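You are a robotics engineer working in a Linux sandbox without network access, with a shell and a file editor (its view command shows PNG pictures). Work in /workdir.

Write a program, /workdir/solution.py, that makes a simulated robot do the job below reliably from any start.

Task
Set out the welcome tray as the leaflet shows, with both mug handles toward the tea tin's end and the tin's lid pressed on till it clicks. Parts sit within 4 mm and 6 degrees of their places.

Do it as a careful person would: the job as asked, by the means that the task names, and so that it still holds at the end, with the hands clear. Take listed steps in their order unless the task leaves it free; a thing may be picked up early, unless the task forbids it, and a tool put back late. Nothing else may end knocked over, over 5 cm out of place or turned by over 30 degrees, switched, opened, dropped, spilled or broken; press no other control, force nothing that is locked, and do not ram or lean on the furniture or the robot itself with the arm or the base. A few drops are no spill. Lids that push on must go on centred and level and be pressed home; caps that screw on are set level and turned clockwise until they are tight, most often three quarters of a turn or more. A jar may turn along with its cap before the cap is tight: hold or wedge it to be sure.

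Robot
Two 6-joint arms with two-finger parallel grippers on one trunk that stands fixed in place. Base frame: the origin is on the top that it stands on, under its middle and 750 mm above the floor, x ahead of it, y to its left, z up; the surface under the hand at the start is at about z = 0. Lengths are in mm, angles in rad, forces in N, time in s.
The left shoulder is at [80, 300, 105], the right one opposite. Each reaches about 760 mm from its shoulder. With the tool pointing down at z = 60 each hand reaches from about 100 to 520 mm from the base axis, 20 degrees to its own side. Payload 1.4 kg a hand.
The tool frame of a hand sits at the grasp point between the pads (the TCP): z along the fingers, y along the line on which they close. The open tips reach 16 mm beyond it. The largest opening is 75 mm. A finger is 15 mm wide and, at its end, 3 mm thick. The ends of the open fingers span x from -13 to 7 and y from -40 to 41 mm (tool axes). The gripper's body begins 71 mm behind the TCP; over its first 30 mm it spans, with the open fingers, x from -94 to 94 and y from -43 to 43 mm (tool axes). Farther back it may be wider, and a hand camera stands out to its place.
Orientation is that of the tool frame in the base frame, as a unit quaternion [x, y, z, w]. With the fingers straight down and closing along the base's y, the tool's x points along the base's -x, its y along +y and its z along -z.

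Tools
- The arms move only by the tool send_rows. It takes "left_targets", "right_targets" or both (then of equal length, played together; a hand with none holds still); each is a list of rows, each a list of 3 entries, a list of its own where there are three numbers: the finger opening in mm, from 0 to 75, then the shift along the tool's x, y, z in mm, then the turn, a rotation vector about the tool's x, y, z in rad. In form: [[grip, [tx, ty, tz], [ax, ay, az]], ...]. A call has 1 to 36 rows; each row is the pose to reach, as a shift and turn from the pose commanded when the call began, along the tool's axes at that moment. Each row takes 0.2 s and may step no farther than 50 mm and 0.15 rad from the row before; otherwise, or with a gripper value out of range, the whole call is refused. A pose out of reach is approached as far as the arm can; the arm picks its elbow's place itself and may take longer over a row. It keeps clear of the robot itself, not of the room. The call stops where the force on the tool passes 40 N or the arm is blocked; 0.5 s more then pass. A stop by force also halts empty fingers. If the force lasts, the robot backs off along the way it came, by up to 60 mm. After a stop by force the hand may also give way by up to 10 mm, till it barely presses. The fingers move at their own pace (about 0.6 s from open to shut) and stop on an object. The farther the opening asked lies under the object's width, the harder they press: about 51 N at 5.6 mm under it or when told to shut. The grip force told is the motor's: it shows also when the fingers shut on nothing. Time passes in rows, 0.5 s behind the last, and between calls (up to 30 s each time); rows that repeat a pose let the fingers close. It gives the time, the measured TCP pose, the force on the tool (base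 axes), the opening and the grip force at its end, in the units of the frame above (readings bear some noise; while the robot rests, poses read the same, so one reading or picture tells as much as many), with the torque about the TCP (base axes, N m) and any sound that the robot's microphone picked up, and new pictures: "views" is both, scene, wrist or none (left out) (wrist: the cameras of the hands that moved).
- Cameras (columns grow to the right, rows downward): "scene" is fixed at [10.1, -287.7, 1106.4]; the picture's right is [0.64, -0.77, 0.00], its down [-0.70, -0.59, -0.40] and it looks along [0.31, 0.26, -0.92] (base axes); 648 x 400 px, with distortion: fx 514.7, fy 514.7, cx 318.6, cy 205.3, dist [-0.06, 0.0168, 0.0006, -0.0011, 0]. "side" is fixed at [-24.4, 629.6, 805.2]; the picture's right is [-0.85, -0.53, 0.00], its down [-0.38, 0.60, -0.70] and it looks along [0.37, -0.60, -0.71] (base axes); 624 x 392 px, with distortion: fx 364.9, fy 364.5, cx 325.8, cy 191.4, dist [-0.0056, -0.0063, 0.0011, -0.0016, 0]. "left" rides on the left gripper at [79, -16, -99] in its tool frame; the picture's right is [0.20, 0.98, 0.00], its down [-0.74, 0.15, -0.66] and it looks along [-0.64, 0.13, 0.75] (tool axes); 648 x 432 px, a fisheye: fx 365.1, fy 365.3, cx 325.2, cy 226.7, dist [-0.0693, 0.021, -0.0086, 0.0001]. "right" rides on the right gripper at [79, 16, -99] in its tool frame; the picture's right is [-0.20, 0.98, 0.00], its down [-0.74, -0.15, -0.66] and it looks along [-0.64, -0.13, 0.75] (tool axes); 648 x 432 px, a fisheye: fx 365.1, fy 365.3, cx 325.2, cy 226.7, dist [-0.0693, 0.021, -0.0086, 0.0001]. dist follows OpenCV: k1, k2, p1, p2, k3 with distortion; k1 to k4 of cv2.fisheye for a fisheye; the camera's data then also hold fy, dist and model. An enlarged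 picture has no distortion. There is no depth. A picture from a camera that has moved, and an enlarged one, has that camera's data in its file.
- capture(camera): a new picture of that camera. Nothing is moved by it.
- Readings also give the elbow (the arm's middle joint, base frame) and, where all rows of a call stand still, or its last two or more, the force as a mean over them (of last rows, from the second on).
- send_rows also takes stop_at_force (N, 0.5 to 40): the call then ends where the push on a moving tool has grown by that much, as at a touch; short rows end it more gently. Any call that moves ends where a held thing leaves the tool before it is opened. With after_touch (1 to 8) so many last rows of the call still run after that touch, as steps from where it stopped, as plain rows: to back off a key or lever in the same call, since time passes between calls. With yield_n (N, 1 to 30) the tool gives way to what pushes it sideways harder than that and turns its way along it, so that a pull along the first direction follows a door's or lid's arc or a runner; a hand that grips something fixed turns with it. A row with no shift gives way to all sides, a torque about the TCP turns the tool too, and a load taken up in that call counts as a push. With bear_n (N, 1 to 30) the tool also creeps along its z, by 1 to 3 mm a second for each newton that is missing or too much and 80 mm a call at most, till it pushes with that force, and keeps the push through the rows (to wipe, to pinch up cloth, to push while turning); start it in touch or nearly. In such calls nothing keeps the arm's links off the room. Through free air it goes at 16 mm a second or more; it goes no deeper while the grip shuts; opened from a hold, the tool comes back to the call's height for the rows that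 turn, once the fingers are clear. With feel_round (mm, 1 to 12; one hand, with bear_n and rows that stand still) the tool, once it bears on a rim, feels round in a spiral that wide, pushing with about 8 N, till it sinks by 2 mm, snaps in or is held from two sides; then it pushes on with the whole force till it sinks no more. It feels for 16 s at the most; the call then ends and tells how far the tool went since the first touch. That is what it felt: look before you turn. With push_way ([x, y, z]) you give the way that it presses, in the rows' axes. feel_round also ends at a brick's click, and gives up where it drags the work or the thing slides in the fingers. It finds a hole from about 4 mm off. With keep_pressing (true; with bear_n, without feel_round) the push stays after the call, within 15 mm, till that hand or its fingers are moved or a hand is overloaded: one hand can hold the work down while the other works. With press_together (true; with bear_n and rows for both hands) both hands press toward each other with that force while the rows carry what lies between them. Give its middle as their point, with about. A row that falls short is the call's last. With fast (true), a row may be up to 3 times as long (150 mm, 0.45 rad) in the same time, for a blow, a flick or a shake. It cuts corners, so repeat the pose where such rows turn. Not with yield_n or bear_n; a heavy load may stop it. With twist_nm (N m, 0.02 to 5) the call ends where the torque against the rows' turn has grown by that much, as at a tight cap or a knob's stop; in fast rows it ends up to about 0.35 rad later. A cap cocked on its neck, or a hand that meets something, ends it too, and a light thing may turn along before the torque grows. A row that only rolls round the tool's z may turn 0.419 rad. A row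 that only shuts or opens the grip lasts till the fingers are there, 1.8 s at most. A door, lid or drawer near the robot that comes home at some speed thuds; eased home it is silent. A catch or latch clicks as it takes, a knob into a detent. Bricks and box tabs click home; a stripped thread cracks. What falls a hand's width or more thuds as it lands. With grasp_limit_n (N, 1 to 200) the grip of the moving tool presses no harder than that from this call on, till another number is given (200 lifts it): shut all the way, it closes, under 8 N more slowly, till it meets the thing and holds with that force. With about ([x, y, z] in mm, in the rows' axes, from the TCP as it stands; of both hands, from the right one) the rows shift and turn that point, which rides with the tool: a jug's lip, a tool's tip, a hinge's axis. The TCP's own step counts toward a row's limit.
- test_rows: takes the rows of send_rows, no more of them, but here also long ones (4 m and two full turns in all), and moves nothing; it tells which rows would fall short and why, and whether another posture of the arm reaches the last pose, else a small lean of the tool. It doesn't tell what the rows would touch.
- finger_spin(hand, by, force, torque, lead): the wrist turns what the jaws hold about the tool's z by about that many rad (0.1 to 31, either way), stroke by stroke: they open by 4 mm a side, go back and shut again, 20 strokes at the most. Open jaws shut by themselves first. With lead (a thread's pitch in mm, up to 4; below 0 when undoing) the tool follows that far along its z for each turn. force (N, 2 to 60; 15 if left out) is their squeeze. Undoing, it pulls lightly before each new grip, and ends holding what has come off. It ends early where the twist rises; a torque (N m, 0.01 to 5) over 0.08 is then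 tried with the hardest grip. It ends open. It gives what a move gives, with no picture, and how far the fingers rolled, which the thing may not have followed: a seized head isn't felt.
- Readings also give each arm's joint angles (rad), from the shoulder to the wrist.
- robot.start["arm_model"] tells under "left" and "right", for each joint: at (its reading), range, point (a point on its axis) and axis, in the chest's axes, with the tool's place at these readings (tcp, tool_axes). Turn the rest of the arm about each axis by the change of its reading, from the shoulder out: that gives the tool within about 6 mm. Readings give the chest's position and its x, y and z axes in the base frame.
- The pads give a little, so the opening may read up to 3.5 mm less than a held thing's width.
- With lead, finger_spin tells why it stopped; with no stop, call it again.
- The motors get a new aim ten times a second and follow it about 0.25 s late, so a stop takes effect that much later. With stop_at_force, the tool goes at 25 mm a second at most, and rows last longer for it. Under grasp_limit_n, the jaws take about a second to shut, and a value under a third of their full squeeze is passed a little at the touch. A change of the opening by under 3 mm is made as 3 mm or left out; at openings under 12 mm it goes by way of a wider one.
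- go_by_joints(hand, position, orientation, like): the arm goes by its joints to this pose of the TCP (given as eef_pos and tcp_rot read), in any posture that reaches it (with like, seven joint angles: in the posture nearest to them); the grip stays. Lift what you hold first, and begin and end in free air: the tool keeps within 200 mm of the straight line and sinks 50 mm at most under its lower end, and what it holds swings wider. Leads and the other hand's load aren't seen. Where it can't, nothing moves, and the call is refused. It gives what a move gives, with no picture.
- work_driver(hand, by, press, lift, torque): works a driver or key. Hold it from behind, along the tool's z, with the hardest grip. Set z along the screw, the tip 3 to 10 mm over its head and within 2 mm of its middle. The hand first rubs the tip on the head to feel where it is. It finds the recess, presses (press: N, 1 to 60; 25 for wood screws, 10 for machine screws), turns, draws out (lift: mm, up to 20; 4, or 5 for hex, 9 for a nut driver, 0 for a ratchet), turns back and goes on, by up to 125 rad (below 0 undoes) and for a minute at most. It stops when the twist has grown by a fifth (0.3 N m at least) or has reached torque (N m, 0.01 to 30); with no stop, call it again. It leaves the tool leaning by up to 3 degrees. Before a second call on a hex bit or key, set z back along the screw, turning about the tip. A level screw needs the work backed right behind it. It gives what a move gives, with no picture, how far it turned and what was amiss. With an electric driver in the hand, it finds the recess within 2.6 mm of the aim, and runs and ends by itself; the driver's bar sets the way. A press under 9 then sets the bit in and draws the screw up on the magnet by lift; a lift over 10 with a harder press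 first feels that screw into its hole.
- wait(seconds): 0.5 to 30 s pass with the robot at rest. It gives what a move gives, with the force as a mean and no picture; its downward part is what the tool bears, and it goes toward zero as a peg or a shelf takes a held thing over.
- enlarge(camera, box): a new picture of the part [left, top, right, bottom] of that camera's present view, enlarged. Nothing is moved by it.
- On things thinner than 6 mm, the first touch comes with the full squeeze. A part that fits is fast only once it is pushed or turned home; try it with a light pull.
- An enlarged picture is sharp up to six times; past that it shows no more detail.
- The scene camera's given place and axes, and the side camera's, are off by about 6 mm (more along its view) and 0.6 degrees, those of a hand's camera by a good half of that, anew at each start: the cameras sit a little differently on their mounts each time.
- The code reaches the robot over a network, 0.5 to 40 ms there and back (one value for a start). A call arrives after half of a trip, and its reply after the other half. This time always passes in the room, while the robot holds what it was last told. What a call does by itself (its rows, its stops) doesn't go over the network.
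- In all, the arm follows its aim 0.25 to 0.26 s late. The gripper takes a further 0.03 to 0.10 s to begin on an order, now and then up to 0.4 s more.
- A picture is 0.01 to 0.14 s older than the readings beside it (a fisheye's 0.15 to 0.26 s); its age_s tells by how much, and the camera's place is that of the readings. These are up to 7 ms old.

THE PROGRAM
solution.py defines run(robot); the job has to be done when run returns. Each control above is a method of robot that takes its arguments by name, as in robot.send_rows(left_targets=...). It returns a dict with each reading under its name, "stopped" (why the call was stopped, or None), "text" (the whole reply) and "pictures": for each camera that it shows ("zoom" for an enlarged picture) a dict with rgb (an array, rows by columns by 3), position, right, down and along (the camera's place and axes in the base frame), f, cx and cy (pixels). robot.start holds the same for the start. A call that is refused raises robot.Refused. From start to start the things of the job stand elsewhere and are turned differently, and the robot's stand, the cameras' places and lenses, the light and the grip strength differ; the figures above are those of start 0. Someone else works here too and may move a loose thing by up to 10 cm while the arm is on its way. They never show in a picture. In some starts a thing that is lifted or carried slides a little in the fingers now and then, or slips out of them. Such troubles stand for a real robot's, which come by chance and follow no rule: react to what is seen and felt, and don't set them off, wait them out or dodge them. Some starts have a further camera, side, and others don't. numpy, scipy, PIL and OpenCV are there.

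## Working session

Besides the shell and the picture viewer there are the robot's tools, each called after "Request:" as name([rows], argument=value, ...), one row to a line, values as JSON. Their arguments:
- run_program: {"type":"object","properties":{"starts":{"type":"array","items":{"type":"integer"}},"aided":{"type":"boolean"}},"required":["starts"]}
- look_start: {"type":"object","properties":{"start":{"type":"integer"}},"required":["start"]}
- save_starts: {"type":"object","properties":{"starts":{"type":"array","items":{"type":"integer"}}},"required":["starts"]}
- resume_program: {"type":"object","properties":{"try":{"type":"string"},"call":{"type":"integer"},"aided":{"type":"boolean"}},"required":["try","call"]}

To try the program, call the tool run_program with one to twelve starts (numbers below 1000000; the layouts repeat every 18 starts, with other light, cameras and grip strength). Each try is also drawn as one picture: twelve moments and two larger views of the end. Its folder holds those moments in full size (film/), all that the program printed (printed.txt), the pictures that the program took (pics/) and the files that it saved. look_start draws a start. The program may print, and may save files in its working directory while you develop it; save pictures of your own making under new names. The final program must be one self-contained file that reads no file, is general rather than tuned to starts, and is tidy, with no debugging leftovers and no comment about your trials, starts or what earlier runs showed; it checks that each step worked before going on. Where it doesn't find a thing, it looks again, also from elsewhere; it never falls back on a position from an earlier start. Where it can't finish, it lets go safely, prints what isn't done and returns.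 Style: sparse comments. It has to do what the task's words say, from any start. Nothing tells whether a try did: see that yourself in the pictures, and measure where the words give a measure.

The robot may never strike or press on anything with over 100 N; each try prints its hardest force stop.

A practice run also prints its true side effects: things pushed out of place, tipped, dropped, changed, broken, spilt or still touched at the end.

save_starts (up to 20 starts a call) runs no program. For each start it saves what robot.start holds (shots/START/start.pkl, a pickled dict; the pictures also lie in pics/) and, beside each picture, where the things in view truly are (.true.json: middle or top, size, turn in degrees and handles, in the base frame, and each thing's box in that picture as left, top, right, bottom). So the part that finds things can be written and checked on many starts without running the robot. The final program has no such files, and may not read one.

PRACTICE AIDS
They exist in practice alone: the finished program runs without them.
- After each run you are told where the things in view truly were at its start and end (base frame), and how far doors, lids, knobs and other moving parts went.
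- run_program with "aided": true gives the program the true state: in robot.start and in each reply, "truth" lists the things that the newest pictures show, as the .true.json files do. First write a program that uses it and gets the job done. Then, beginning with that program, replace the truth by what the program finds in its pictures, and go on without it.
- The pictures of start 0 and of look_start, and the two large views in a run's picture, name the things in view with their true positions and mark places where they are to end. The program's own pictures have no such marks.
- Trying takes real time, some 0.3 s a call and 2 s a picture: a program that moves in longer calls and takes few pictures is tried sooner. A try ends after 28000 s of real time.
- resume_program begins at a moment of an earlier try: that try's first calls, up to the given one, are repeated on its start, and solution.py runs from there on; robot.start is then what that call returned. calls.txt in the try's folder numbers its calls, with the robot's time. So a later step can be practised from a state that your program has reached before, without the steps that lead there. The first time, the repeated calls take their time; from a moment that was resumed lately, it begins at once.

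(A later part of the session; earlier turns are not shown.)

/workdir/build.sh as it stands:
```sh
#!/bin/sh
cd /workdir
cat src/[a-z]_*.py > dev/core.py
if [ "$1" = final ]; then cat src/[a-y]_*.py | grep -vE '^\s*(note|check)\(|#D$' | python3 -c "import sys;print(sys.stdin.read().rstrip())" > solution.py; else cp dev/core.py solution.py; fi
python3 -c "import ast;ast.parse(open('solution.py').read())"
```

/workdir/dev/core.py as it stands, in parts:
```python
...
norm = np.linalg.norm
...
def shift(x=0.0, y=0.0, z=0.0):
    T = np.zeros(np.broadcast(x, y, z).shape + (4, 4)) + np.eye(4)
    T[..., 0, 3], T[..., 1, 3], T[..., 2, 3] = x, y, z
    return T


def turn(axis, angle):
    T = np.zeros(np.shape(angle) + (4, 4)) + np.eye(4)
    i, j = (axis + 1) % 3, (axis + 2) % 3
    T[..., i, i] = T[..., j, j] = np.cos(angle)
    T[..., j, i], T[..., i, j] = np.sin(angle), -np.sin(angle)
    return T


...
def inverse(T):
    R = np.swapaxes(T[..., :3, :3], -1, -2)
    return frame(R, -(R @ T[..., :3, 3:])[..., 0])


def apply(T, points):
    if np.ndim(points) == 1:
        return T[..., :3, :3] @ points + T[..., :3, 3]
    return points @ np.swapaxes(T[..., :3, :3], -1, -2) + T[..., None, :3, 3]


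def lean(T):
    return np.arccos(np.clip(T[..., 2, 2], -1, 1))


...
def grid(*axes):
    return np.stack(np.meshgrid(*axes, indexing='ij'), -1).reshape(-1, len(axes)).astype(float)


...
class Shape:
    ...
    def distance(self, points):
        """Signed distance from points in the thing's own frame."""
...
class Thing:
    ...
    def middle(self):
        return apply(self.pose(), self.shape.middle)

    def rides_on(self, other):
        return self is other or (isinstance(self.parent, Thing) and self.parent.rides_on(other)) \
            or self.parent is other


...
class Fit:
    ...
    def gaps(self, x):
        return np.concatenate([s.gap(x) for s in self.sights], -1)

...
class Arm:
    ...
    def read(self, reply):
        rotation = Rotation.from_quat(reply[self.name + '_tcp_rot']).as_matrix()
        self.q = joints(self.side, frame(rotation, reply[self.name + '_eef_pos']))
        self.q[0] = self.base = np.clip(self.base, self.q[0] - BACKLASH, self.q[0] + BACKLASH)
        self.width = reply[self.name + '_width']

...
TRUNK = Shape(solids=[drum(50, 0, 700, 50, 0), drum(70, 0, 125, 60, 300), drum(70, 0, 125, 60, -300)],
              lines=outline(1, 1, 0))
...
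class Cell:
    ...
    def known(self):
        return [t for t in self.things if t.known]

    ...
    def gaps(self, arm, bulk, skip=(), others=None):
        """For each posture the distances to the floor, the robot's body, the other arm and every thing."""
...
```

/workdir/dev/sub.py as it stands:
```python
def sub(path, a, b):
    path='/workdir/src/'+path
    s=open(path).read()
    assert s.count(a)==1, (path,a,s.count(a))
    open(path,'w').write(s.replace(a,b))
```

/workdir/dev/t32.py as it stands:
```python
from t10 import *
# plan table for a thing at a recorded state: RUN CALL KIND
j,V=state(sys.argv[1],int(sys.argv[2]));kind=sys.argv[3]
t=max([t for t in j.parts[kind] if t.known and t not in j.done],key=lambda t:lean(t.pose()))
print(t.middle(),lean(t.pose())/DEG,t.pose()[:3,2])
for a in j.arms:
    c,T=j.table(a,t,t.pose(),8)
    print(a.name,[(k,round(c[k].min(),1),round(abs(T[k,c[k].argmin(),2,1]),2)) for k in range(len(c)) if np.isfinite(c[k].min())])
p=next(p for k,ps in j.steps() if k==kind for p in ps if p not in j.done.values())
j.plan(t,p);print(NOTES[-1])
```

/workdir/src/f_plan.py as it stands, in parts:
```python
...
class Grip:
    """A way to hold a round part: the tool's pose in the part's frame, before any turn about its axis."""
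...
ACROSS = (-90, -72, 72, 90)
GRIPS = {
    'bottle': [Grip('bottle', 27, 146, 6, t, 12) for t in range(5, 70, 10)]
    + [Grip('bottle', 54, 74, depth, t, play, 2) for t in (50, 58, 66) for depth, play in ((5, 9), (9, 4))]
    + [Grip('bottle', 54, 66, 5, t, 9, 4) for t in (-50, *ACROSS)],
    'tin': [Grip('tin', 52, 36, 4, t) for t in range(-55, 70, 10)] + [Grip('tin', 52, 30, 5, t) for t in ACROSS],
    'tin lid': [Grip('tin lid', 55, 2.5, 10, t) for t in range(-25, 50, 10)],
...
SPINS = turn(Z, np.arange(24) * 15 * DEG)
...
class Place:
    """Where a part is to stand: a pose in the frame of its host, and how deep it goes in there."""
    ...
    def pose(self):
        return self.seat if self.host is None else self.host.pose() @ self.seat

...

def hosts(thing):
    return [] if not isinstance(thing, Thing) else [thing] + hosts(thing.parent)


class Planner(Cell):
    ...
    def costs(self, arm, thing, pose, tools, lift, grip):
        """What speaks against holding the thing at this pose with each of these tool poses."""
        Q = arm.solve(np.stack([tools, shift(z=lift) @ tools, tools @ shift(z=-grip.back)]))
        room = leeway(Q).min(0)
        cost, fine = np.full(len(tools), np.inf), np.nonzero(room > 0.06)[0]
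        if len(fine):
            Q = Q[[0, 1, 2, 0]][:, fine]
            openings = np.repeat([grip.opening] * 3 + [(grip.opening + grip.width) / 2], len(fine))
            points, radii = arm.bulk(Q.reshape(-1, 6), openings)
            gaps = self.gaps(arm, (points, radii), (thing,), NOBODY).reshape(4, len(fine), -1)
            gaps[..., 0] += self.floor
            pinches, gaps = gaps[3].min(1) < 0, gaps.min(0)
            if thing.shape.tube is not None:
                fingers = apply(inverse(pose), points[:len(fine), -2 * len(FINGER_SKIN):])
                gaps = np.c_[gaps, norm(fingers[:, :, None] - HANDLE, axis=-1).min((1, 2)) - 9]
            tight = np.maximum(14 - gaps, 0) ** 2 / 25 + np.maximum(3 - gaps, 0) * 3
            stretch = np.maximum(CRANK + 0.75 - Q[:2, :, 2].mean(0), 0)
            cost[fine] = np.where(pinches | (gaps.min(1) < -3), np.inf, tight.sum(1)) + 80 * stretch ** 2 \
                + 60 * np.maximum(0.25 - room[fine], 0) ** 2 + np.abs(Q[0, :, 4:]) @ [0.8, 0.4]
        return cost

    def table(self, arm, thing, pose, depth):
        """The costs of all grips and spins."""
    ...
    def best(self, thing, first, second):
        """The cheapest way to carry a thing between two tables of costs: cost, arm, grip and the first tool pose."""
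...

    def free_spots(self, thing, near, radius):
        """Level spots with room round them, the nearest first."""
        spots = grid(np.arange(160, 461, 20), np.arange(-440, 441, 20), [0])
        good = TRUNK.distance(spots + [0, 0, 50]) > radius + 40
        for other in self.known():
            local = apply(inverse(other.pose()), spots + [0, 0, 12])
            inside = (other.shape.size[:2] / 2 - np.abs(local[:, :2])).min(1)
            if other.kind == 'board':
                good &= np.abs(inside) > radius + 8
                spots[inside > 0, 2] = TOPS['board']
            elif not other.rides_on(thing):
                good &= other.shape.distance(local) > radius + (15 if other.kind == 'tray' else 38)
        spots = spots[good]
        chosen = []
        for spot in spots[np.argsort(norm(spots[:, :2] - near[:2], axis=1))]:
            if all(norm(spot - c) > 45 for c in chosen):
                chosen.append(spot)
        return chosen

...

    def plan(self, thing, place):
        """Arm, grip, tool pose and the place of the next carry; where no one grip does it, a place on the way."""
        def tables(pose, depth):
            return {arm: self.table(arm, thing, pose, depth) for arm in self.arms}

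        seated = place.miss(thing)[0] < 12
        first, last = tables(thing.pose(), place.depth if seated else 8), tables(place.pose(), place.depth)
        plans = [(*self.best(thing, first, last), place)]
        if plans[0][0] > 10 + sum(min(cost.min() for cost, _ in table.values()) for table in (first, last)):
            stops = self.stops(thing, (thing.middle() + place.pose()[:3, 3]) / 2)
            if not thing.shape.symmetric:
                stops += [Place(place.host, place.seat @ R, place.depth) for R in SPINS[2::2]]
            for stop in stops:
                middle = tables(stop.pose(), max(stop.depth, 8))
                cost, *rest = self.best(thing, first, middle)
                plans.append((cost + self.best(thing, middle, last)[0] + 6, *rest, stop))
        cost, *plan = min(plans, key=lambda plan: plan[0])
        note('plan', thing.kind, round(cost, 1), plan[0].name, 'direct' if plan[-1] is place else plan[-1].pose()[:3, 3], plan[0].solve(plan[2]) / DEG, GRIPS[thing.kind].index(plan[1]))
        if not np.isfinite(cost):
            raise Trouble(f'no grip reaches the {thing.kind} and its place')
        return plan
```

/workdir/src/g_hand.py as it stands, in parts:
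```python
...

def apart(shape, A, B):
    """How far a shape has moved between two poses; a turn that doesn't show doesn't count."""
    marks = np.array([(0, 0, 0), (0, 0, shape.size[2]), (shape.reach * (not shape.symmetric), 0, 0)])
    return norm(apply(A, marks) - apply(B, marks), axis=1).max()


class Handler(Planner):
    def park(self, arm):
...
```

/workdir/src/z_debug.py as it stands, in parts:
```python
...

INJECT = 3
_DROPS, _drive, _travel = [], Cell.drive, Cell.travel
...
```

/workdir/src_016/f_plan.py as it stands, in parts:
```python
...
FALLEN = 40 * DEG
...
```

View /workdir/v/a.png

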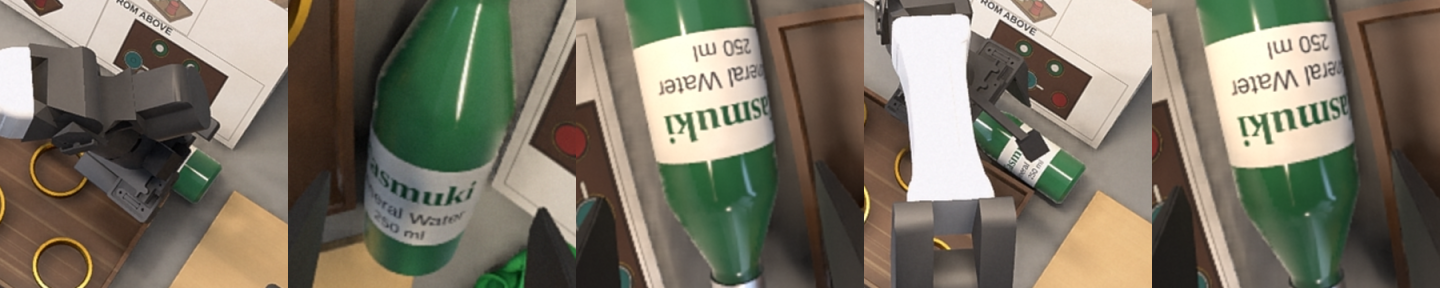

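```bash
cd /workdir && for s in 20 21 25 26 34; do echo == $s; grep -E "INJECT|located|regain|STOP|GONE| found .*True True| plan .* inf " runs/018_start$s/notes.txt | awk '!a[$1 $2]++' | cut -c1-150 | head -16; done
```

```text
== 20
112 INJECT bottle 11 23 [ 402.7 -195.5   69.5] 10
116 regain False bottle MISSING
148 located bottle true [364.0, -69.0, 45.0] 94 err [6.3 0.7 1.1] -0.7
281 STOP/SOUND None snap
303 INJECT mug 20 33 [326.7 135.3 115.2] 1
307 regain False mug MISSING
341 located mug true [295.0, 88.0, 57.0] 73 err [ 6.1 -0.4  0.4] -0.0
537 INJECT infuser 14 27 [398.1 226.7 102.2] 1
538 STOP/SOUND None thud
541 regain False infuser MISSING
578 located infuser true [460.0, 298.0, 38.0] 171 err [ 4.4 -0.3 -1.6] -0.1
578 plan infuser inf left direct [  -1.5   88.9  132.1 -169.4   -2.2    5.5] 0
== 21
65 INJECT bottle 5 35 [ 394.4 -403.    49.2] 2
67 STOP/SOUND None thud, thud
69 regain False bottle MISSING
== 25
65 INJECT bottle 6 25 [ 408.8 -271.5  100. ] 11
66 STOP/SOUND None thud
70 regain False bottle MISSING
== 26
195 INJECT tin lid 12 18 [ 311.7 -131.1  102.9] 0
200 regain False tin lid MISSING
219 located tin lid true [320.0, -168.0, 21.0] 144 err [ 6.2 14.3  0.5] 0.2
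219 plan tin lid inf left direct [ -57.7   76.2  110.6 -128.4   10.8   12.6] 0
== 34
101 STOP/SOUND stopped in row 5 (right hand): the held thing left the tool; the commanded pose is now the measured one None
110 located bottle true [417.0, -391.0, 35.0] 90 err [ 5.5 -1.2 -1. ] -0.4
255 INJECT tin lid 11 21 [ 274.5 -194.3  100.9] 12
256 STOP/SOUND None thud
260 regain False tin lid MISSING
283 located tin lid true [269.0, -193.0, 8.0] 0 err [ 4.8 -0.4 -0.3] 0.0
334 STOP/SOUND None snap
400 INJECT mug 14 44 [255.7 320.1  53. ] 6
405 regain False mug MISSING
427 located mug true [243.0, 321.0, 51.0] 0 err [ 4.7 -2.6 -0.2] 0.1
633 INJECT infuser lid 17 47 [ 461.9 -201.3  159. ] 1
634 STOP/SOUND None thud
637 regain False infuser lid MISSING
666 located infuser lid true [463.0, -187.0, 16.0] 0 err [ 5.2 -2.7 -1.1] 0.0
```

```bash
cd /workdir && python3 - <<'E'
import cv2,glob,numpy as np
ims=[]
for s in (20,21,25,26):
    im=cv2.imread(f'runs/018_start{s}/film.png');ims.append(im[600:1000,0:640])
cv2.imwrite('v/a.png',np.vstack([np.hstack(ims[:2]),np.hstack(ims[2:])]))
E
```

```text
(no output)
```

View /workdir/v/a.png

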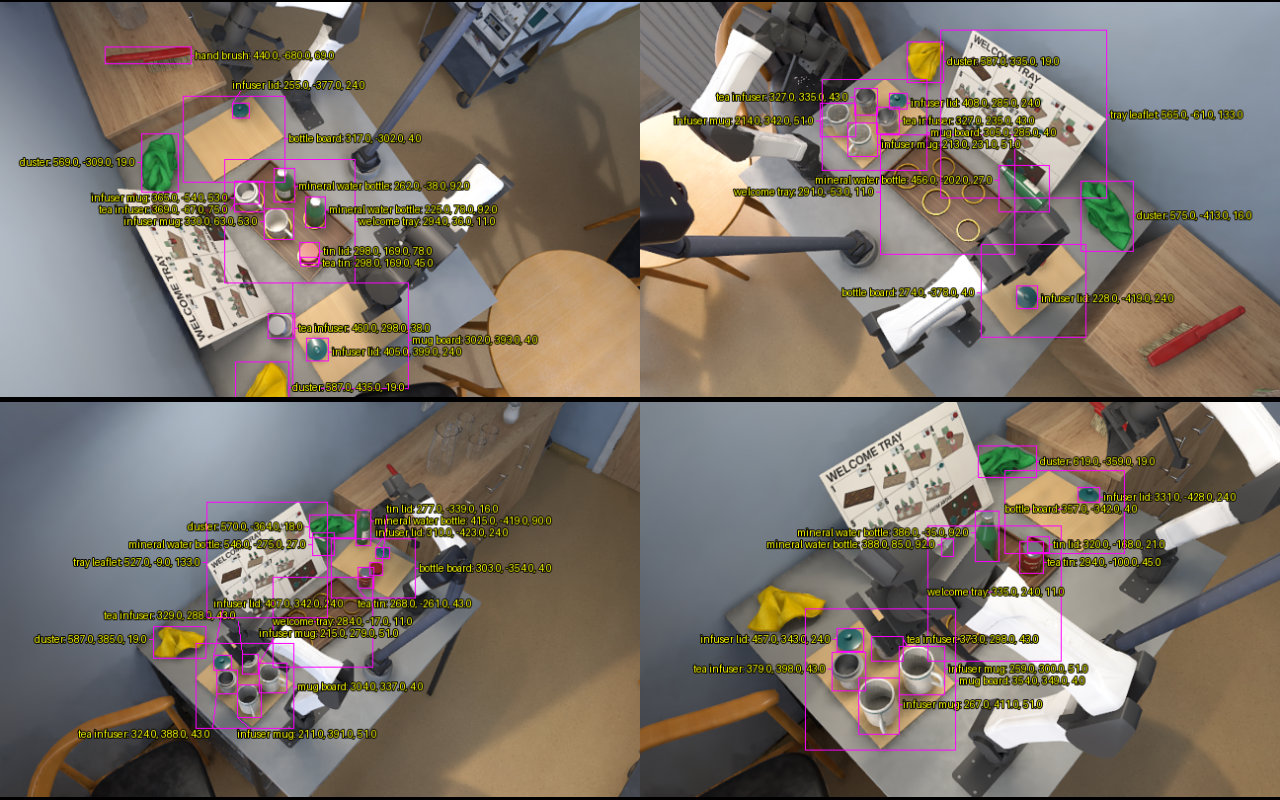

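```bash
cd /workdir && rm -rf src_018 && cp -r src src_018 && cat > /tmp/e.py <<'E'
import sys;sys.path.insert(0,'dev')
from sub import sub
s=open('/workdir/src/f_plan.py').read()
a=s.index("    def free_spots");b=s.index("    def plan(")
s=s[:a]+'''    def free_seats(self, thing, turns, near, count):
        """Poses on the table or a board with room round them, the nearest first."""
        def clear(points, radius):
            good = (TRUNK.distance(points + [0, 0, 30]) > radius + 40) & (points[..., 0] + radius < 495)
            for other in self.known():
                if other.kind != 'board' and not other.rides_on(thing):
                    gap = other.shape.distance(apply(inverse(other.pose()), points * [1, 1, 0] + [0, 0, 12]))
                    good &= gap > radius + (38 if other.shape.round else 18)
            return good

        spots = grid(np.arange(160, 481, 20), np.arange(-440, 441, 20), [0])
        spots = spots[clear(spots, thing.shape.size[0] / 2)]
        spots[:, 2] = self.level(spots)
        chosen = []
        for spot in spots[np.argsort(norm(spots[:, :2] - near[:2], axis=1))]:
            if len(chosen) < count:
                seats = shift(*spot) @ turns
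                seats = seats[[all(apart(thing.shape, T, c) > 22 for c in chosen) for T in seats]]
                skin = apply(seats, thing.shape.skin)
                level = (self.level(spot + (skin - spot) * [1.2, 1.2, 0]) == spot[2]).all(1)
                chosen += [*seats[level & clear(skin, 0).all(1)]]
        return chosen

    def stops(self, thing, near):
        """Places to put a thing by: upright or, if it has fallen, also lying another way."""
        shape, T = thing.shape, thing.pose()
        seats = self.free_seats(thing, SPINS[:1], near, 10) if shape.symmetric else self.free_seats(thing, SPINS[::2], near, 30)
        if lean(T) > FALLEN and len(shape.rests) > 1:
            flat = shape.rests[1] @ turn(Z, np.arctan2(T[2, 1], -T[2, 0]))
            seats += self.free_seats(thing, SPINS[::3] @ shift(*-apply(flat, shape.middle)[:2]) @ flat, near, 24)
        return [Place(None, seat, 0) for seat in seats]

'''+s[b:]
open('/workdir/src/f_plan.py','w').write(s)
sub('f_plan.py',"pinches, gaps = gaps[3].min(1) < 0, gaps.min(0)","pinches, gaps = (gaps[3] < np.minimum(gaps[0], 0)).any(1), gaps.min(0)")
sub('f_plan.py',"""    + [Grip('bottle', 54, 66, 5, t, 9, 4) for t in (-50, *ACROSS)],""","""    + [Grip('bottle', 54, 66, depth, t, play, 4) for t in (-50, *ACROSS) for depth, play in ((5, 9), (9, 4))],""")
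ap='''def apart(shape, A, B):
    """How far a shape has moved between two poses; a turn that doesn't show doesn't count."""
    marks = np.array([(0, 0, 0), (0, 0, shape.size[2]), (shape.reach * (not shape.symmetric), 0, 0)])
    return norm(apply(A, marks) - apply(B, marks), axis=1).max()


'''
sub('g_hand.py',ap,'')
sub('f_plan.py',"def hosts(thing):",ap+"def hosts(thing):")
E
python3 /tmp/e.py && ./build.sh && cat >> dev/t32.py <<'E'
import time;t0=time.time();S=j.stops(t,(t.middle()+p.pose()[:3,3])/2);print(len(S),time.time()-t0)
if len(sys.argv)>4:
  first,last=[{a:j.table(a,t,T,d) for a in j.arms} for T,d in ((t.pose(),8),(p.pose(),p.depth))]
  print('direct',j.best(t,first,last)[0])
  for s in S:
    m={a:j.table(a,t,s.pose(),8) for a in j.arms};x,y=j.best(t,first,m),j.best(t,m,last)
    print(apply(s.pose(),t.shape.middle).round(),s.pose()[:3,2].round(1),round(x[0],1),x[1].name,GRIPS[kind].index(x[2]),round(y[0],1),y[1].name,GRIPS[kind].index(y[2]))
  print(time.time()-t0)
E
python3 dev/t32.py 018_start19 85 bottle v | sed 's/np.float64//g'
```

```text
[ 475.1 -122.7   27.1] 90.19092994745715 [ 0.  1. -0.]
left [(13, (26.9), (0.26)), (14, (14.1), (0.09)), (17, (51.0), (0.42)), (18, (29.4), (0.5))]
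right [(12, (41.9), (0.42)), (15, (24.9), (0.17)), (16, (8.8), (0.17)), (19, (35.9), (0.34)), (20, (17.9), (0.34)), (21, (23.2), (0.17)), (22, (7.0), (0.17))]
85 plan bottle 30.0 right [102. -82.  27.] [ 28.4  40.   71.4  62.9   4.8 -57. ] 22
34 0.2752821445465088
direct 35.67319375138956
[ 200. -120.   82.] [0. 0. 1.] 27.5 right 20 2.6 left 2
[ 440. -280.   90.] [0. 0. 1.] 26.0 right 20 3.5 right 3
[180. -20.  82.] [0. 0. 1.] 26.0 left 14 2.9 left 2
[ 400. -280.   90.] [0. 0. 1.] 26.5 right 20 3.5 right 3
[180. -60.  82.] [0. 0. 1.] 26.8 right 20 2.8 left 2
[180.  20.  82.] [0. 0. 1.] 25.4 left 14 2.7 left 2
[ 180. -100.   82.] [0. 0. 1.] 28.1 right 20 2.8 left 2
[ 200. -160.   82.] [0. 0. 1.] 25.5 left 14 3.3 left 3
[180.  60.  82.] [0. 0. 1.] 25.3 left 14 2.6 left 2
[ 420. -300.   90.] [0. 0. 1.] 26.3 right 20 3.4 right 3
[180. -20.  27.] [0. 1. 0.] 15.3 right 22 13.7 left 13
[180. -20.  27.] [-0. -1.  0.] 20.1 right 16 15.1 right 13
[180. -60.  27.] [0. 1. 0.] 15.3 right 22 13.6 left 13
[180. -60.  27.] [-0. -1.  0.] 20.1 right 16 15.2 right 13
[180.  20.  27.] [0. 1. 0.] 15.4 right 22 13.7 left 13
[180.  20.  27.] [-0. -1.  0.] 21.5 right 16 15.1 right 13
[ 180. -100.   27.] [0. 1. 0.] 15.4 right 22 13.6 left 13
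[ 180. -100.   27.] [-0. -1.  0.] 20.1 right 16 15.3 right 13
[180.  60.  27.] [0. 1. 0.] 18.0 right 22 13.8 left 13
[180.  60.  27.] [-0. -1.  0.] 36.7 right 16 14.7 left 19
[ 180. -140.   27.] [0. 1. 0.] 15.4 right 22 13.6 right 19
[ 180. -140.   27.] [-0. -1.  0.] 20.2 right 16 12.9 right 11
[160. -80.  27.] [0. 1. 0.] 17.3 right 22 16.5 left 13
[180. 100.  27.] [0. 1. 0.] 24.6 left 14 13.9 left 13
[180. 100.  27.] [-0. -1.  0.] inf left 0 13.6 left 19
[ 160. -120.   27.] [0. 1. 0.] 15.4 right 22 15.3 left 13
[ 160. -120.   27.] [-0. -1.  0.] 21.2 right 16 19.6 right 9
[160.  80.  27.] [-0. -1.  0.] inf left 0 17.8 left 19
[ 180. -180.   27.] [-0. -1.  0.] 20.2 right 16 16.9 right 11
[ 160. -140.   27.] [ 0.7 -0.7  0. ] 15.8 right 22 8.1 right 9
[180. 140.  27.] [0. 1. 0.] 24.7 left 14 14.1 left 13
[180. 140.  27.] [-0. -1.  0.] inf left 0 9.2 left 11
[160. 120.  27.] [0. 1. 0.] 27.6 left 14 18.6 left 13
[160. 120.  27.] [-0. -1.  0.] inf left 0 15.5 left 19
9.197043418884277
```

```bash
cd /workdir && sed -i 's/apart(thing.shape, T, c) > 22/apart(thing.shape, T, c) > 41/' src/f_plan.py && sed -i 's/^INJECT = 3/INJECT = 0/' src/z_debug.py && ./build.sh && python3 dev/t32.py 018_start19 85 bottle | tail -2; rm -f runs/01[67]*/log.pkl.old
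```

```text
85 plan bottle 30.0 right [102. -82.  27.] [ 28.4  40.   71.4  62.9   4.8 -57. ] 22
23 0.37623071670532227
```

Request:
run_program(starts=[36,37,39,41,44,51,53,55], aided=true)

```text
start 36: the program ran to its end; ended at 686 s after 504 calls; force stops 0; side effects: none; picture: runs/019_start36/film.png
truly, at the start (base frame, mm): welcome tray middle [314.0, 18.0, 11.0], turned -87.0 degrees; infuser mug middle [262.0, 281.0, 51.0], turned -167.0 degrees; tea infuser middle [376.0, 282.0, 43.0], turned 88.0 degrees; infuser lid middle [304.0, -412.0, 24.0], turned 7.0 degrees; mineral water bottle middle [478.0, -281.0, 90.0], turned -142.0 degrees; infuser mug middle [267.0, 392.0, 51.0], turned 148.0 degrees; tea infuser middle [380.0, 381.0, 43.0], turned 88.0 degrees; infuser lid middle [459.0, 329.0, 24.0], turned 88.0 degrees; mineral water bottle middle [392.0, -502.0, 40.0], turned 170.0 degrees; tea tin middle [385.0, -235.0, 43.0], turned 44.0 degrees; tin lid middle [333.0, -332.0, 16.0], turned -16.0 degrees; mug board middle [356.0, 332.0, 4.0], turned -92.0 degrees; bottle board middle [355.0, -324.0, 4.0], turned -90.0 degrees; duster middle [637.0, 385.0, 19.0], its own corners [[595.0, 387.0, 2.0], [580.0, 319.0, 18.0], [577.0, 316.0, 20.0], [668.0, 484.0, 2.0]], 25% lying open; hand brush middle [490.0, -730.0, 69.0], turned 160.0 degrees; tray leaflet middle [619.0, -6.0, 133.0], turned -92.0 degrees
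truly, at the end (base frame, mm): welcome tray middle [314.0, 18.0, 11.0], turned -87.0 degrees; infuser mug middle [274.0, 2.0, 53.0], turned -86.0 degrees; tea infuser middle [272.0, 17.0, 75.0], turned 31.0 degrees; infuser lid middle [264.0, 133.0, 119.0], turned 101.0 degrees; mineral water bottle middle [362.0, 81.0, 92.0], turned -94.0 degrees; infuser mug middle [266.0, 122.0, 53.0], turned -87.0 degrees; tea infuser middle [265.0, 135.0, 75.0], turned 30.0 degrees; infuser lid middle [271.0, 18.0, 119.0], turned 16.0 degrees; mineral water bottle middle [369.0, -39.0, 92.0], turned -109.0 degrees; tea tin middle [280.0, -110.0, 45.0], turned 78.0 degrees; tin lid middle [280.0, -110.0, 78.0], turned 33.0 degrees; mug board middle [356.0, 332.0, 4.0], turned -92.0 degrees; bottle board middle [355.0, -324.0, 4.0], turned -90.0 degrees; duster middle [619.0, -359.0, 19.0], its own corners [[696.0, -340.0, 2.0], [603.0, -383.0, 2.0], [544.0, -468.0, 2.0], [678.0, -307.0, 5.0]], 29% lying open
The tray is set out.
cpu 158 calls 504 MB 301

start 37: the program ran to its end; ended at 763 s after 571 calls; force stops 0; side effects: none; picture: runs/019_start37/film.png
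truly, at the start (base frame, mm): welcome tray middle [337.0, 8.0, 11.0], turned -89.0 degrees; infuser mug middle [261.0, 284.0, 51.0], turned -167.0 degrees; tea infuser middle [375.0, 284.0, 43.0], turned 88.0 degrees; infuser lid middle [258.0, -431.0, 22.0], turned -62.0 degrees; mineral water bottle middle [472.0, -119.0, 26.0], turned -2.0 degrees; infuser mug middle [266.0, 395.0, 51.0], turned 148.0 degrees; tea infuser middle [379.0, 384.0, 43.0], turned 88.0 degrees; infuser lid middle [458.0, 331.0, 24.0], turned 88.0 degrees; mineral water bottle middle [453.0, -370.0, 90.0], turned -70.0 degrees; tea tin middle [361.0, -410.0, 43.0], turned 117.0 degrees; tin lid middle [269.0, -277.0, 16.0], turned 73.0 degrees; mug board middle [355.0, 335.0, 4.0], turned -92.0 degrees; bottle board middle [355.0, -325.0, 4.0], turned -90.0 degrees; duster middle [637.0, 385.0, 19.0], its own corners [[595.0, 387.0, 2.0], [580.0, 319.0, 18.0], [577.0, 316.0, 20.0], [668.0, 484.0, 2.0]], 25% lying open; hand brush middle [490.0, -730.0, 69.0], turned 160.0 degrees; tray leaflet middle [631.0, 11.0, 133.0], turned -91.0 degrees
truly, at the end (base frame, mm): welcome tray middle [337.0, 8.0, 11.0], turned -89.0 degrees; infuser mug middle [295.0, -8.0, 53.0], turned -88.0 degrees; tea infuser middle [294.0, 8.0, 75.0], turned 29.0 degrees; infuser lid middle [293.0, 127.0, 119.0], turned 56.0 degrees; mineral water bottle middle [390.0, -52.0, 92.0], turned -84.0 degrees; infuser mug middle [293.0, 111.0, 53.0], turned -88.0 degrees; tea infuser middle [292.0, 127.0, 75.0], turned 30.0 degrees; infuser lid middle [294.0, 8.0, 119.0], turned 44.0 degrees; mineral water bottle middle [388.0, 69.0, 92.0], turned -9.0 degrees; tea tin middle [299.0, -118.0, 45.0], turned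 163.0 degrees; tin lid middle [299.0, -118.0, 78.0], turned 88.0 degrees; mug board middle [355.0, 335.0, 4.0], turned -92.0 degrees; bottle board middle [355.0, -325.0, 4.0], turned -90.0 degrees; duster middle [619.0, -359.0, 19.0], its own corners [[696.0, -340.0, 2.0], [603.0, -383.0, 2.0], [544.0, -468.0, 2.0], [678.0, -307.0, 5.0]], 29% lying open
The tray is set out.
cpu 156 calls 571 MB 275

start 39: the program ran to its end; ended at 691 s after 520 calls; force stops 0; side effects: none; picture: runs/019_start39/film.png
truly, at the start (base frame, mm): welcome tray middle [291.0, -53.0, 11.0], turned -89.0 degrees; infuser mug middle [213.0, 231.0, 51.0], turned -165.0 degrees; tea infuser middle [327.0, 235.0, 43.0], turned 90.0 degrees; infuser lid middle [228.0, -419.0, 24.0], turned 117.0 degrees; mineral water bottle middle [456.0, -202.0, 27.0], turned -180.0 degrees; infuser mug middle [214.0, 342.0, 51.0], turned 150.0 degrees; tea infuser middle [327.0, 335.0, 43.0], turned 90.0 degrees; infuser lid middle [408.0, 285.0, 24.0], turned 90.0 degrees; mineral water bottle middle [373.0, -480.0, 90.0], turned 147.0 degrees; tea tin middle [257.0, -301.0, 43.0], turned 132.0 degrees; tin lid middle [352.0, -381.0, 16.0], turned 12.0 degrees; mug board middle [305.0, 285.0, 4.0], turned -90.0 degrees; bottle board middle [274.0, -378.0, 4.0], turned -98.0 degrees; duster middle [587.0, 335.0, 19.0], its own corners [[545.0, 337.0, 2.0], [530.0, 269.0, 18.0], [527.0, 266.0, 20.0], [618.0, 434.0, 2.0]], 25% lying open; duster middle [569.0, -409.0, 19.0], its own corners [[646.0, -390.0, 2.0], [553.0, -433.0, 2.0], [494.0, -518.0, 2.0], [628.0, -357.0, 5.0]], 29% lying open; tray leaflet middle [565.0, -61.0, 133.0], turned -87.0 degrees
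truly, at the end (base frame, mm): welcome tray middle [291.0, -53.0, 11.0], turned -89.0 degrees; infuser mug middle [249.0, -68.0, 53.0], turned -89.0 degrees; tea infuser middle [247.0, -51.0, 75.0], turned 45.0 degrees; infuser lid middle [248.0, -53.0, 119.0], turned -151.0 degrees; mineral water bottle middle [343.0, -112.0, 92.0], turned 76.0 degrees; infuser mug middle [247.0, 53.0, 53.0], turned -88.0 degrees; tea infuser middle [246.0, 67.0, 75.0], turned 18.0 degrees; infuser lid middle [245.0, 68.0, 119.0], turned 32.0 degrees; mineral water bottle middle [341.0, 7.0, 92.0], turned -136.0 degrees; tea tin middle [252.0, -180.0, 45.0], turned 179.0 degrees; tin lid middle [252.0, -180.0, 78.0], turned 59.0 degrees; mug board middle [305.0, 285.0, 4.0], turned -90.0 degrees; bottle board middle [274.0, -378.0, 4.0], turned -98.0 degrees; duster middle [569.0, -409.0, 19.0], its own corners [[646.0, -390.0, 2.0], [553.0, -433.0, 2.0], [494.0, -518.0, 2.0], [628.0, -357.0, 5.0]], 29% lying open; duster middle [587.0, 335.0, 19.0], its own corners [[545.0, 337.0, 2.0], [530.0, 269.0, 18.0], [527.0, 266.0, 20.0], [618.0, 434.0, 2.0]], 25% lying open; tray leaflet middle [566.0, -61.0, 133.0], turned -87.0 degrees
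the left hand has not closed on the infuser alone
The tray is set out.
cpu 150 calls 520 MB 277

start 41: the program ran to its end; ended at 720 s after 535 calls; force stops 0; side effects: none; picture: runs/019_start41/film.png
truly, at the start (base frame, mm): welcome tray middle [320.0, 5.0, 11.0], turned -90.0 degrees; infuser mug middle [263.0, 281.0, 51.0], turned -165.0 degrees; tea infuser middle [377.0, 285.0, 43.0], turned 90.0 degrees; infuser lid middle [281.0, -411.0, 24.0], turned 155.0 degrees; mineral water bottle middle [406.0, -259.0, 90.0], turned 103.0 degrees; infuser mug middle [264.0, 392.0, 51.0], turned 150.0 degrees; tea infuser middle [377.0, 385.0, 43.0], turned 90.0 degrees; infuser lid middle [458.0, 335.0, 24.0], turned 90.0 degrees; mineral water bottle middle [463.0, -501.0, 40.0], turned 46.0 degrees; tea tin middle [307.0, -237.0, 43.0], turned -176.0 degrees; tin lid middle [275.0, -333.0, 16.0], turned -1.0 degrees; mug board middle [355.0, 335.0, 4.0], turned -90.0 degrees; bottle board middle [355.0, -324.0, 4.0], turned -90.0 degrees; duster middle [637.0, 385.0, 19.0], its own corners [[595.0, 387.0, 2.0], [580.0, 319.0, 18.0], [577.0, 316.0, 20.0], [668.0, 484.0, 2.0]], 25% lying open; duster middle [619.0, -359.0, 19.0], its own corners [[696.0, -340.0, 2.0], [603.0, -383.0, 2.0], [544.0, -468.0, 2.0], [678.0, -307.0, 5.0]], 29% lying open; tray leaflet middle [615.0, 5.0, 133.0], turned -90.0 degrees
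truly, at the end (base frame, mm): welcome tray middle [320.0, 5.0, 11.0], turned -90.0 degrees; infuser mug middle [278.0, -10.0, 53.0], turned -89.0 degrees; tea infuser middle [278.0, 6.0, 75.0], turned 30.0 degrees; infuser lid middle [278.0, 121.0, 119.0], turned -115.0 degrees; mineral water bottle middle [372.0, 64.0, 92.0], turned 133.0 degrees; infuser mug middle [279.0, 111.0, 53.0], turned -90.0 degrees; tea infuser middle [279.0, 123.0, 75.0], turned 46.0 degrees; infuser lid middle [278.0, 5.0, 119.0], turned 46.0 degrees; mineral water bottle middle [372.0, -56.0, 92.0], turned -162.0 degrees; tea tin middle [278.0, -121.0, 45.0], turned -146.0 degrees; tin lid middle [278.0, -121.0, 78.0], turned 60.0 degrees; bottle board middle [355.0, -323.0, 4.0], turned -90.0 degrees; mug board middle [355.0, 335.0, 4.0], turned -90.0 degrees; duster middle [619.0, -359.0, 19.0], its own corners [[696.0, -340.0, 2.0], [603.0, -383.0, 2.0], [544.0, -468.0, 2.0], [678.0, -307.0, 5.0]], 29% lying open
The tray is set out.
cpu 141 calls 535 MB 276

start 44: the program ran to its end; ended at 1272 s after 707 calls; force stops 0; side effects: none; picture: runs/019_start44/film.png
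truly, at the start (base frame, mm): welcome tray middle [335.0, 24.0, 11.0], turned -90.0 degrees; infuser mug middle [259.0, 300.0, 51.0], turned -168.0 degrees; tea infuser middle [373.0, 298.0, 43.0], turned 87.0 degrees; infuser lid middle [331.0, -428.0, 24.0], turned -62.0 degrees; mineral water bottle middle [499.0, -147.0, 27.0], turned -179.0 degrees; infuser mug middle [267.0, 411.0, 51.0], turned 147.0 degrees; tea infuser middle [379.0, 398.0, 43.0], turned 87.0 degrees; infuser lid middle [457.0, 343.0, 24.0], turned 87.0 degrees; mineral water bottle middle [477.0, -374.0, 90.0], turned 24.0 degrees; tea tin middle [347.0, -320.0, 43.0], turned -174.0 degrees; tin lid middle [268.0, -317.0, 16.0], turned 86.0 degrees; mug board middle [354.0, 349.0, 4.0], turned -93.0 degrees; bottle board middle [357.0, -342.0, 4.0], turned -94.0 degrees; duster middle [619.0, -359.0, 19.0], its own corners [[696.0, -340.0, 2.0], [603.0, -383.0, 2.0], [544.0, -468.0, 2.0], [678.0, -307.0, 5.0]], 29% lying open; duster middle [637.0, 385.0, 19.0], its own corners [[595.0, 387.0, 2.0], [580.0, 319.0, 18.0], [577.0, 316.0, 20.0], [668.0, 484.0, 2.0]], 25% lying open; tray leaflet middle [613.0, -19.0, 133.0], turned -90.0 degrees
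truly, at the end (base frame, mm): welcome tray middle [335.0, 24.0, 11.0], turned -90.0 degrees; infuser mug middle [294.0, 10.0, 53.0], turned -90.0 degrees; tea infuser middle [294.0, 25.0, 75.0], turned 27.0 degrees; infuser lid middle [292.0, 142.0, 119.0], turned 30.0 degrees; mineral water bottle middle [386.0, -36.0, 92.0], turned 100.0 degrees; infuser mug middle [293.0, 131.0, 53.0], turned -88.0 degrees; tea infuser middle [293.0, 143.0, 75.0], turned 27.0 degrees; infuser lid middle [294.0, 25.0, 119.0], turned 28.0 degrees; mineral water bottle middle [386.0, 83.0, 92.0], turned 86.0 degrees; tea tin middle [293.0, -102.0, 45.0], turned -127.0 degrees; tin lid middle [293.0, -102.0, 78.0], turned 146.0 degrees; bottle board middle [357.0, -342.0, 4.0], turned -94.0 degrees; mug board middle [354.0, 349.0, 4.0], turned -93.0 degrees; duster middle [619.0, -359.0, 19.0], its own corners [[696.0, -340.0, 2.0], [603.0, -383.0, 2.0], [544.0, -468.0, 2.0], [678.0, -307.0, 5.0]], 29% lying open
the tin lid does not go into its place
the tin lid cannot be set down as it is held
the tin is not to be found
the tin is not to be found
the tin is not to be found
no grip reaches the tin and its place
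no grip reaches the tin and its place
no grip reaches the tin and its place
no grip reaches the tin and its place
the tin does not get to its place
Not in place: tin
cpu 481 calls 707 MB 317

start 51: the program ran to its end; ended at 688 s after 506 calls; force stops 0; side effects: none; picture: runs/019_start51/film.png
truly, at the start (base frame, mm): welcome tray middle [320.0, 5.0, 11.0], turned -90.0 degrees; infuser mug middle [263.0, 281.0, 51.0], turned -165.0 degrees; tea infuser middle [377.0, 285.0, 43.0], turned 90.0 degrees; infuser lid middle [350.0, -314.0, 24.0], turned -17.0 degrees; mineral water bottle middle [453.0, -279.0, 90.0], turned -90.0 degrees; infuser mug middle [264.0, 392.0, 51.0], turned 150.0 degrees; tea infuser middle [377.0, 385.0, 43.0], turned 90.0 degrees; infuser lid middle [458.0, 335.0, 24.0], turned 90.0 degrees; mineral water bottle middle [461.0, -501.0, 40.0], turned 180.0 degrees; tea tin middle [317.0, -234.0, 43.0], turned 93.0 degrees; tin lid middle [378.0, -414.0, 16.0], turned 7.0 degrees; mug board middle [355.0, 335.0, 4.0], turned -90.0 degrees; bottle board middle [355.0, -324.0, 4.0], turned -90.0 degrees; duster middle [619.0, -359.0, 19.0], its own corners [[696.0, -340.0, 2.0], [603.0, -383.0, 2.0], [544.0, -468.0, 2.0], [678.0, -307.0, 5.0]], 29% lying open; duster middle [637.0, 385.0, 19.0], its own corners [[595.0, 387.0, 2.0], [580.0, 319.0, 18.0], [577.0, 316.0, 20.0], [668.0, 484.0, 2.0]], 25% lying open; tray leaflet middle [615.0, 5.0, 133.0], turned -90.0 degrees
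truly, at the end (base frame, mm): welcome tray middle [320.0, 5.0, 11.0], turned -90.0 degrees; infuser mug middle [278.0, -9.0, 53.0], turned -89.0 degrees; tea infuser middle [278.0, 5.0, 75.0], turned 45.0 degrees; infuser lid middle [277.0, 4.0, 119.0], turned 45.0 degrees; mineral water bottle middle [373.0, 64.0, 92.0], turned -45.0 degrees; infuser mug middle [279.0, 110.0, 53.0], turned -90.0 degrees; tea infuser middle [279.0, 126.0, 75.0], turned 45.0 degrees; infuser lid middle [278.0, 128.0, 119.0], turned 59.0 degrees; mineral water bottle middle [371.0, -56.0, 92.0], turned -82.0 degrees; tea tin middle [277.0, -121.0, 45.0], turned 122.0 degrees; tin lid middle [277.0, -121.0, 78.0], turned 66.0 degrees; bottle board middle [355.0, -324.0, 4.0], turned -90.0 degrees; mug board middle [355.0, 335.0, 4.0], turned -90.0 degrees; duster middle [619.0, -359.0, 19.0], its own corners [[696.0, -340.0, 2.0], [603.0, -383.0, 2.0], [544.0, -468.0, 2.0], [678.0, -307.0, 5.0]], 29% lying open
The tray is set out.
cpu 147 calls 506 MB 277

start 53: the program ran to its end; ended at 707 s after 523 calls; force stops 0; side effects: none; picture: runs/019_start53/film.png
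truly, at the start (base frame, mm): welcome tray middle [320.0, 55.0, 11.0], turned -90.0 degrees; infuser mug middle [263.0, 331.0, 51.0], turned -165.0 degrees; tea infuser middle [377.0, 335.0, 43.0], turned 90.0 degrees; infuser lid middle [270.0, -230.0, 24.0], turned -156.0 degrees; mineral water bottle middle [453.0, -229.0, 90.0], turned -90.0 degrees; infuser mug middle [264.0, 442.0, 51.0], turned 150.0 degrees; tea infuser middle [377.0, 435.0, 43.0], turned 90.0 degrees; infuser lid middle [458.0, 385.0, 24.0], turned 90.0 degrees; mineral water bottle middle [476.0, -451.0, 40.0], turned 133.0 degrees; tea tin middle [380.0, -285.0, 43.0], turned -16.0 degrees; tin lid middle [261.0, -380.0, 14.0], turned 127.0 degrees; mug board middle [355.0, 385.0, 4.0], turned -90.0 degrees; bottle board middle [355.0, -274.0, 4.0], turned -90.0 degrees; hand brush middle [490.0, -680.0, 69.0], turned 160.0 degrees; duster middle [637.0, 435.0, 19.0], its own corners [[595.0, 437.0, 2.0], [580.0, 369.0, 18.0], [577.0, 366.0, 20.0], [668.0, 534.0, 2.0]], 25% lying open; duster middle [619.0, -309.0, 19.0], its own corners [[696.0, -290.0, 2.0], [603.0, -333.0, 2.0], [544.0, -418.0, 2.0], [678.0, -257.0, 5.0]], 29% lying open
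truly, at the end (base frame, mm): welcome tray middle [320.0, 55.0, 11.0], turned -90.0 degrees; infuser mug middle [278.0, 40.0, 53.0], turned -90.0 degrees; tea infuser middle [278.0, 56.0, 75.0], turned 45.0 degrees; infuser lid middle [277.0, 55.0, 119.0], turned -111.0 degrees; mineral water bottle middle [372.0, 115.0, 92.0], turned -44.0 degrees; infuser mug middle [278.0, 162.0, 53.0], turned -89.0 degrees; tea infuser middle [279.0, 178.0, 75.0], turned 46.0 degrees; infuser lid middle [280.0, 179.0, 119.0], turned 46.0 degrees; mineral water bottle middle [371.0, -5.0, 92.0], turned -140.0 degrees; tea tin middle [277.0, -69.0, 45.0], turned 30.0 degrees; tin lid middle [277.0, -69.0, 78.0], turned -10.0 degrees; bottle board middle [355.0, -274.0, 4.0], turned -90.0 degrees; mug board middle [355.0, 385.0, 4.0], turned -90.0 degrees; hand brush middle [490.0, -680.0, 69.0], turned 160.0 degrees; duster middle [619.0, -309.0, 19.0], its own corners [[696.0, -290.0, 2.0], [603.0, -333.0, 2.0], [544.0, -418.0, 2.0], [678.0, -257.0, 5.0]], 29% lying open
The tray is set out.
cpu 141 calls 523 MB 276

start 55: the program ran to its end; ended at 731 s after 542 calls; force stops 0; side effects: none; picture: runs/019_start55/film.png
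truly, at the start (base frame, mm): welcome tray middle [337.0, 8.0, 11.0], turned -89.0 degrees; infuser mug middle [261.0, 284.0, 51.0], turned -167.0 degrees; tea infuser middle [375.0, 284.0, 43.0], turned 88.0 degrees; infuser lid middle [258.0, -431.0, 22.0], turned -62.0 degrees; mineral water bottle middle [472.0, -119.0, 26.0], turned -2.0 degrees; infuser mug middle [266.0, 395.0, 51.0], turned 148.0 degrees; tea infuser middle [379.0, 384.0, 43.0], turned 88.0 degrees; infuser lid middle [458.0, 331.0, 24.0], turned 88.0 degrees; mineral water bottle middle [453.0, -370.0, 90.0], turned -70.0 degrees; tea tin middle [361.0, -410.0, 43.0], turned 117.0 degrees; tin lid middle [269.0, -277.0, 16.0], turned 73.0 degrees; mug board middle [355.0, 335.0, 4.0], turned -92.0 degrees; bottle board middle [355.0, -325.0, 4.0], turned -90.0 degrees; duster middle [637.0, 385.0, 19.0], its own corners [[595.0, 387.0, 2.0], [580.0, 319.0, 18.0], [577.0, 316.0, 20.0], [668.0, 484.0, 2.0]], 25% lying open; hand brush middle [490.0, -730.0, 69.0], turned 160.0 degrees; tray leaflet middle [631.0, 11.0, 133.0], turned -91.0 degrees
truly, at the end (base frame, mm): welcome tray middle [337.0, 8.0, 11.0], turned -89.0 degrees; infuser mug middle [296.0, -7.0, 53.0], turned -88.0 degrees; tea infuser middle [296.0, 9.0, 75.0], turned 29.0 degrees; infuser lid middle [291.0, 126.0, 119.0], turned 56.0 degrees; mineral water bottle middle [389.0, -52.0, 92.0], turned -88.0 degrees; infuser mug middle [293.0, 112.0, 53.0], turned -89.0 degrees; tea infuser middle [292.0, 127.0, 75.0], turned 45.0 degrees; infuser lid middle [296.0, 11.0, 119.0], turned 44.0 degrees; mineral water bottle middle [387.0, 69.0, 92.0], turned -9.0 degrees; tea tin middle [298.0, -119.0, 45.0], turned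 164.0 degrees; tin lid middle [298.0, -119.0, 78.0], turned 105.0 degrees; mug board middle [355.0, 335.0, 4.0], turned -92.0 degrees; bottle board middle [355.0, -325.0, 4.0], turned -90.0 degrees; duster middle [619.0, -359.0, 19.0], its own corners [[696.0, -340.0, 2.0], [603.0, -383.0, 2.0], [544.0, -468.0, 2.0], [678.0, -307.0, 5.0]], 29% lying open
The tray is set out.
cpu 154 calls 542 MB 281
```

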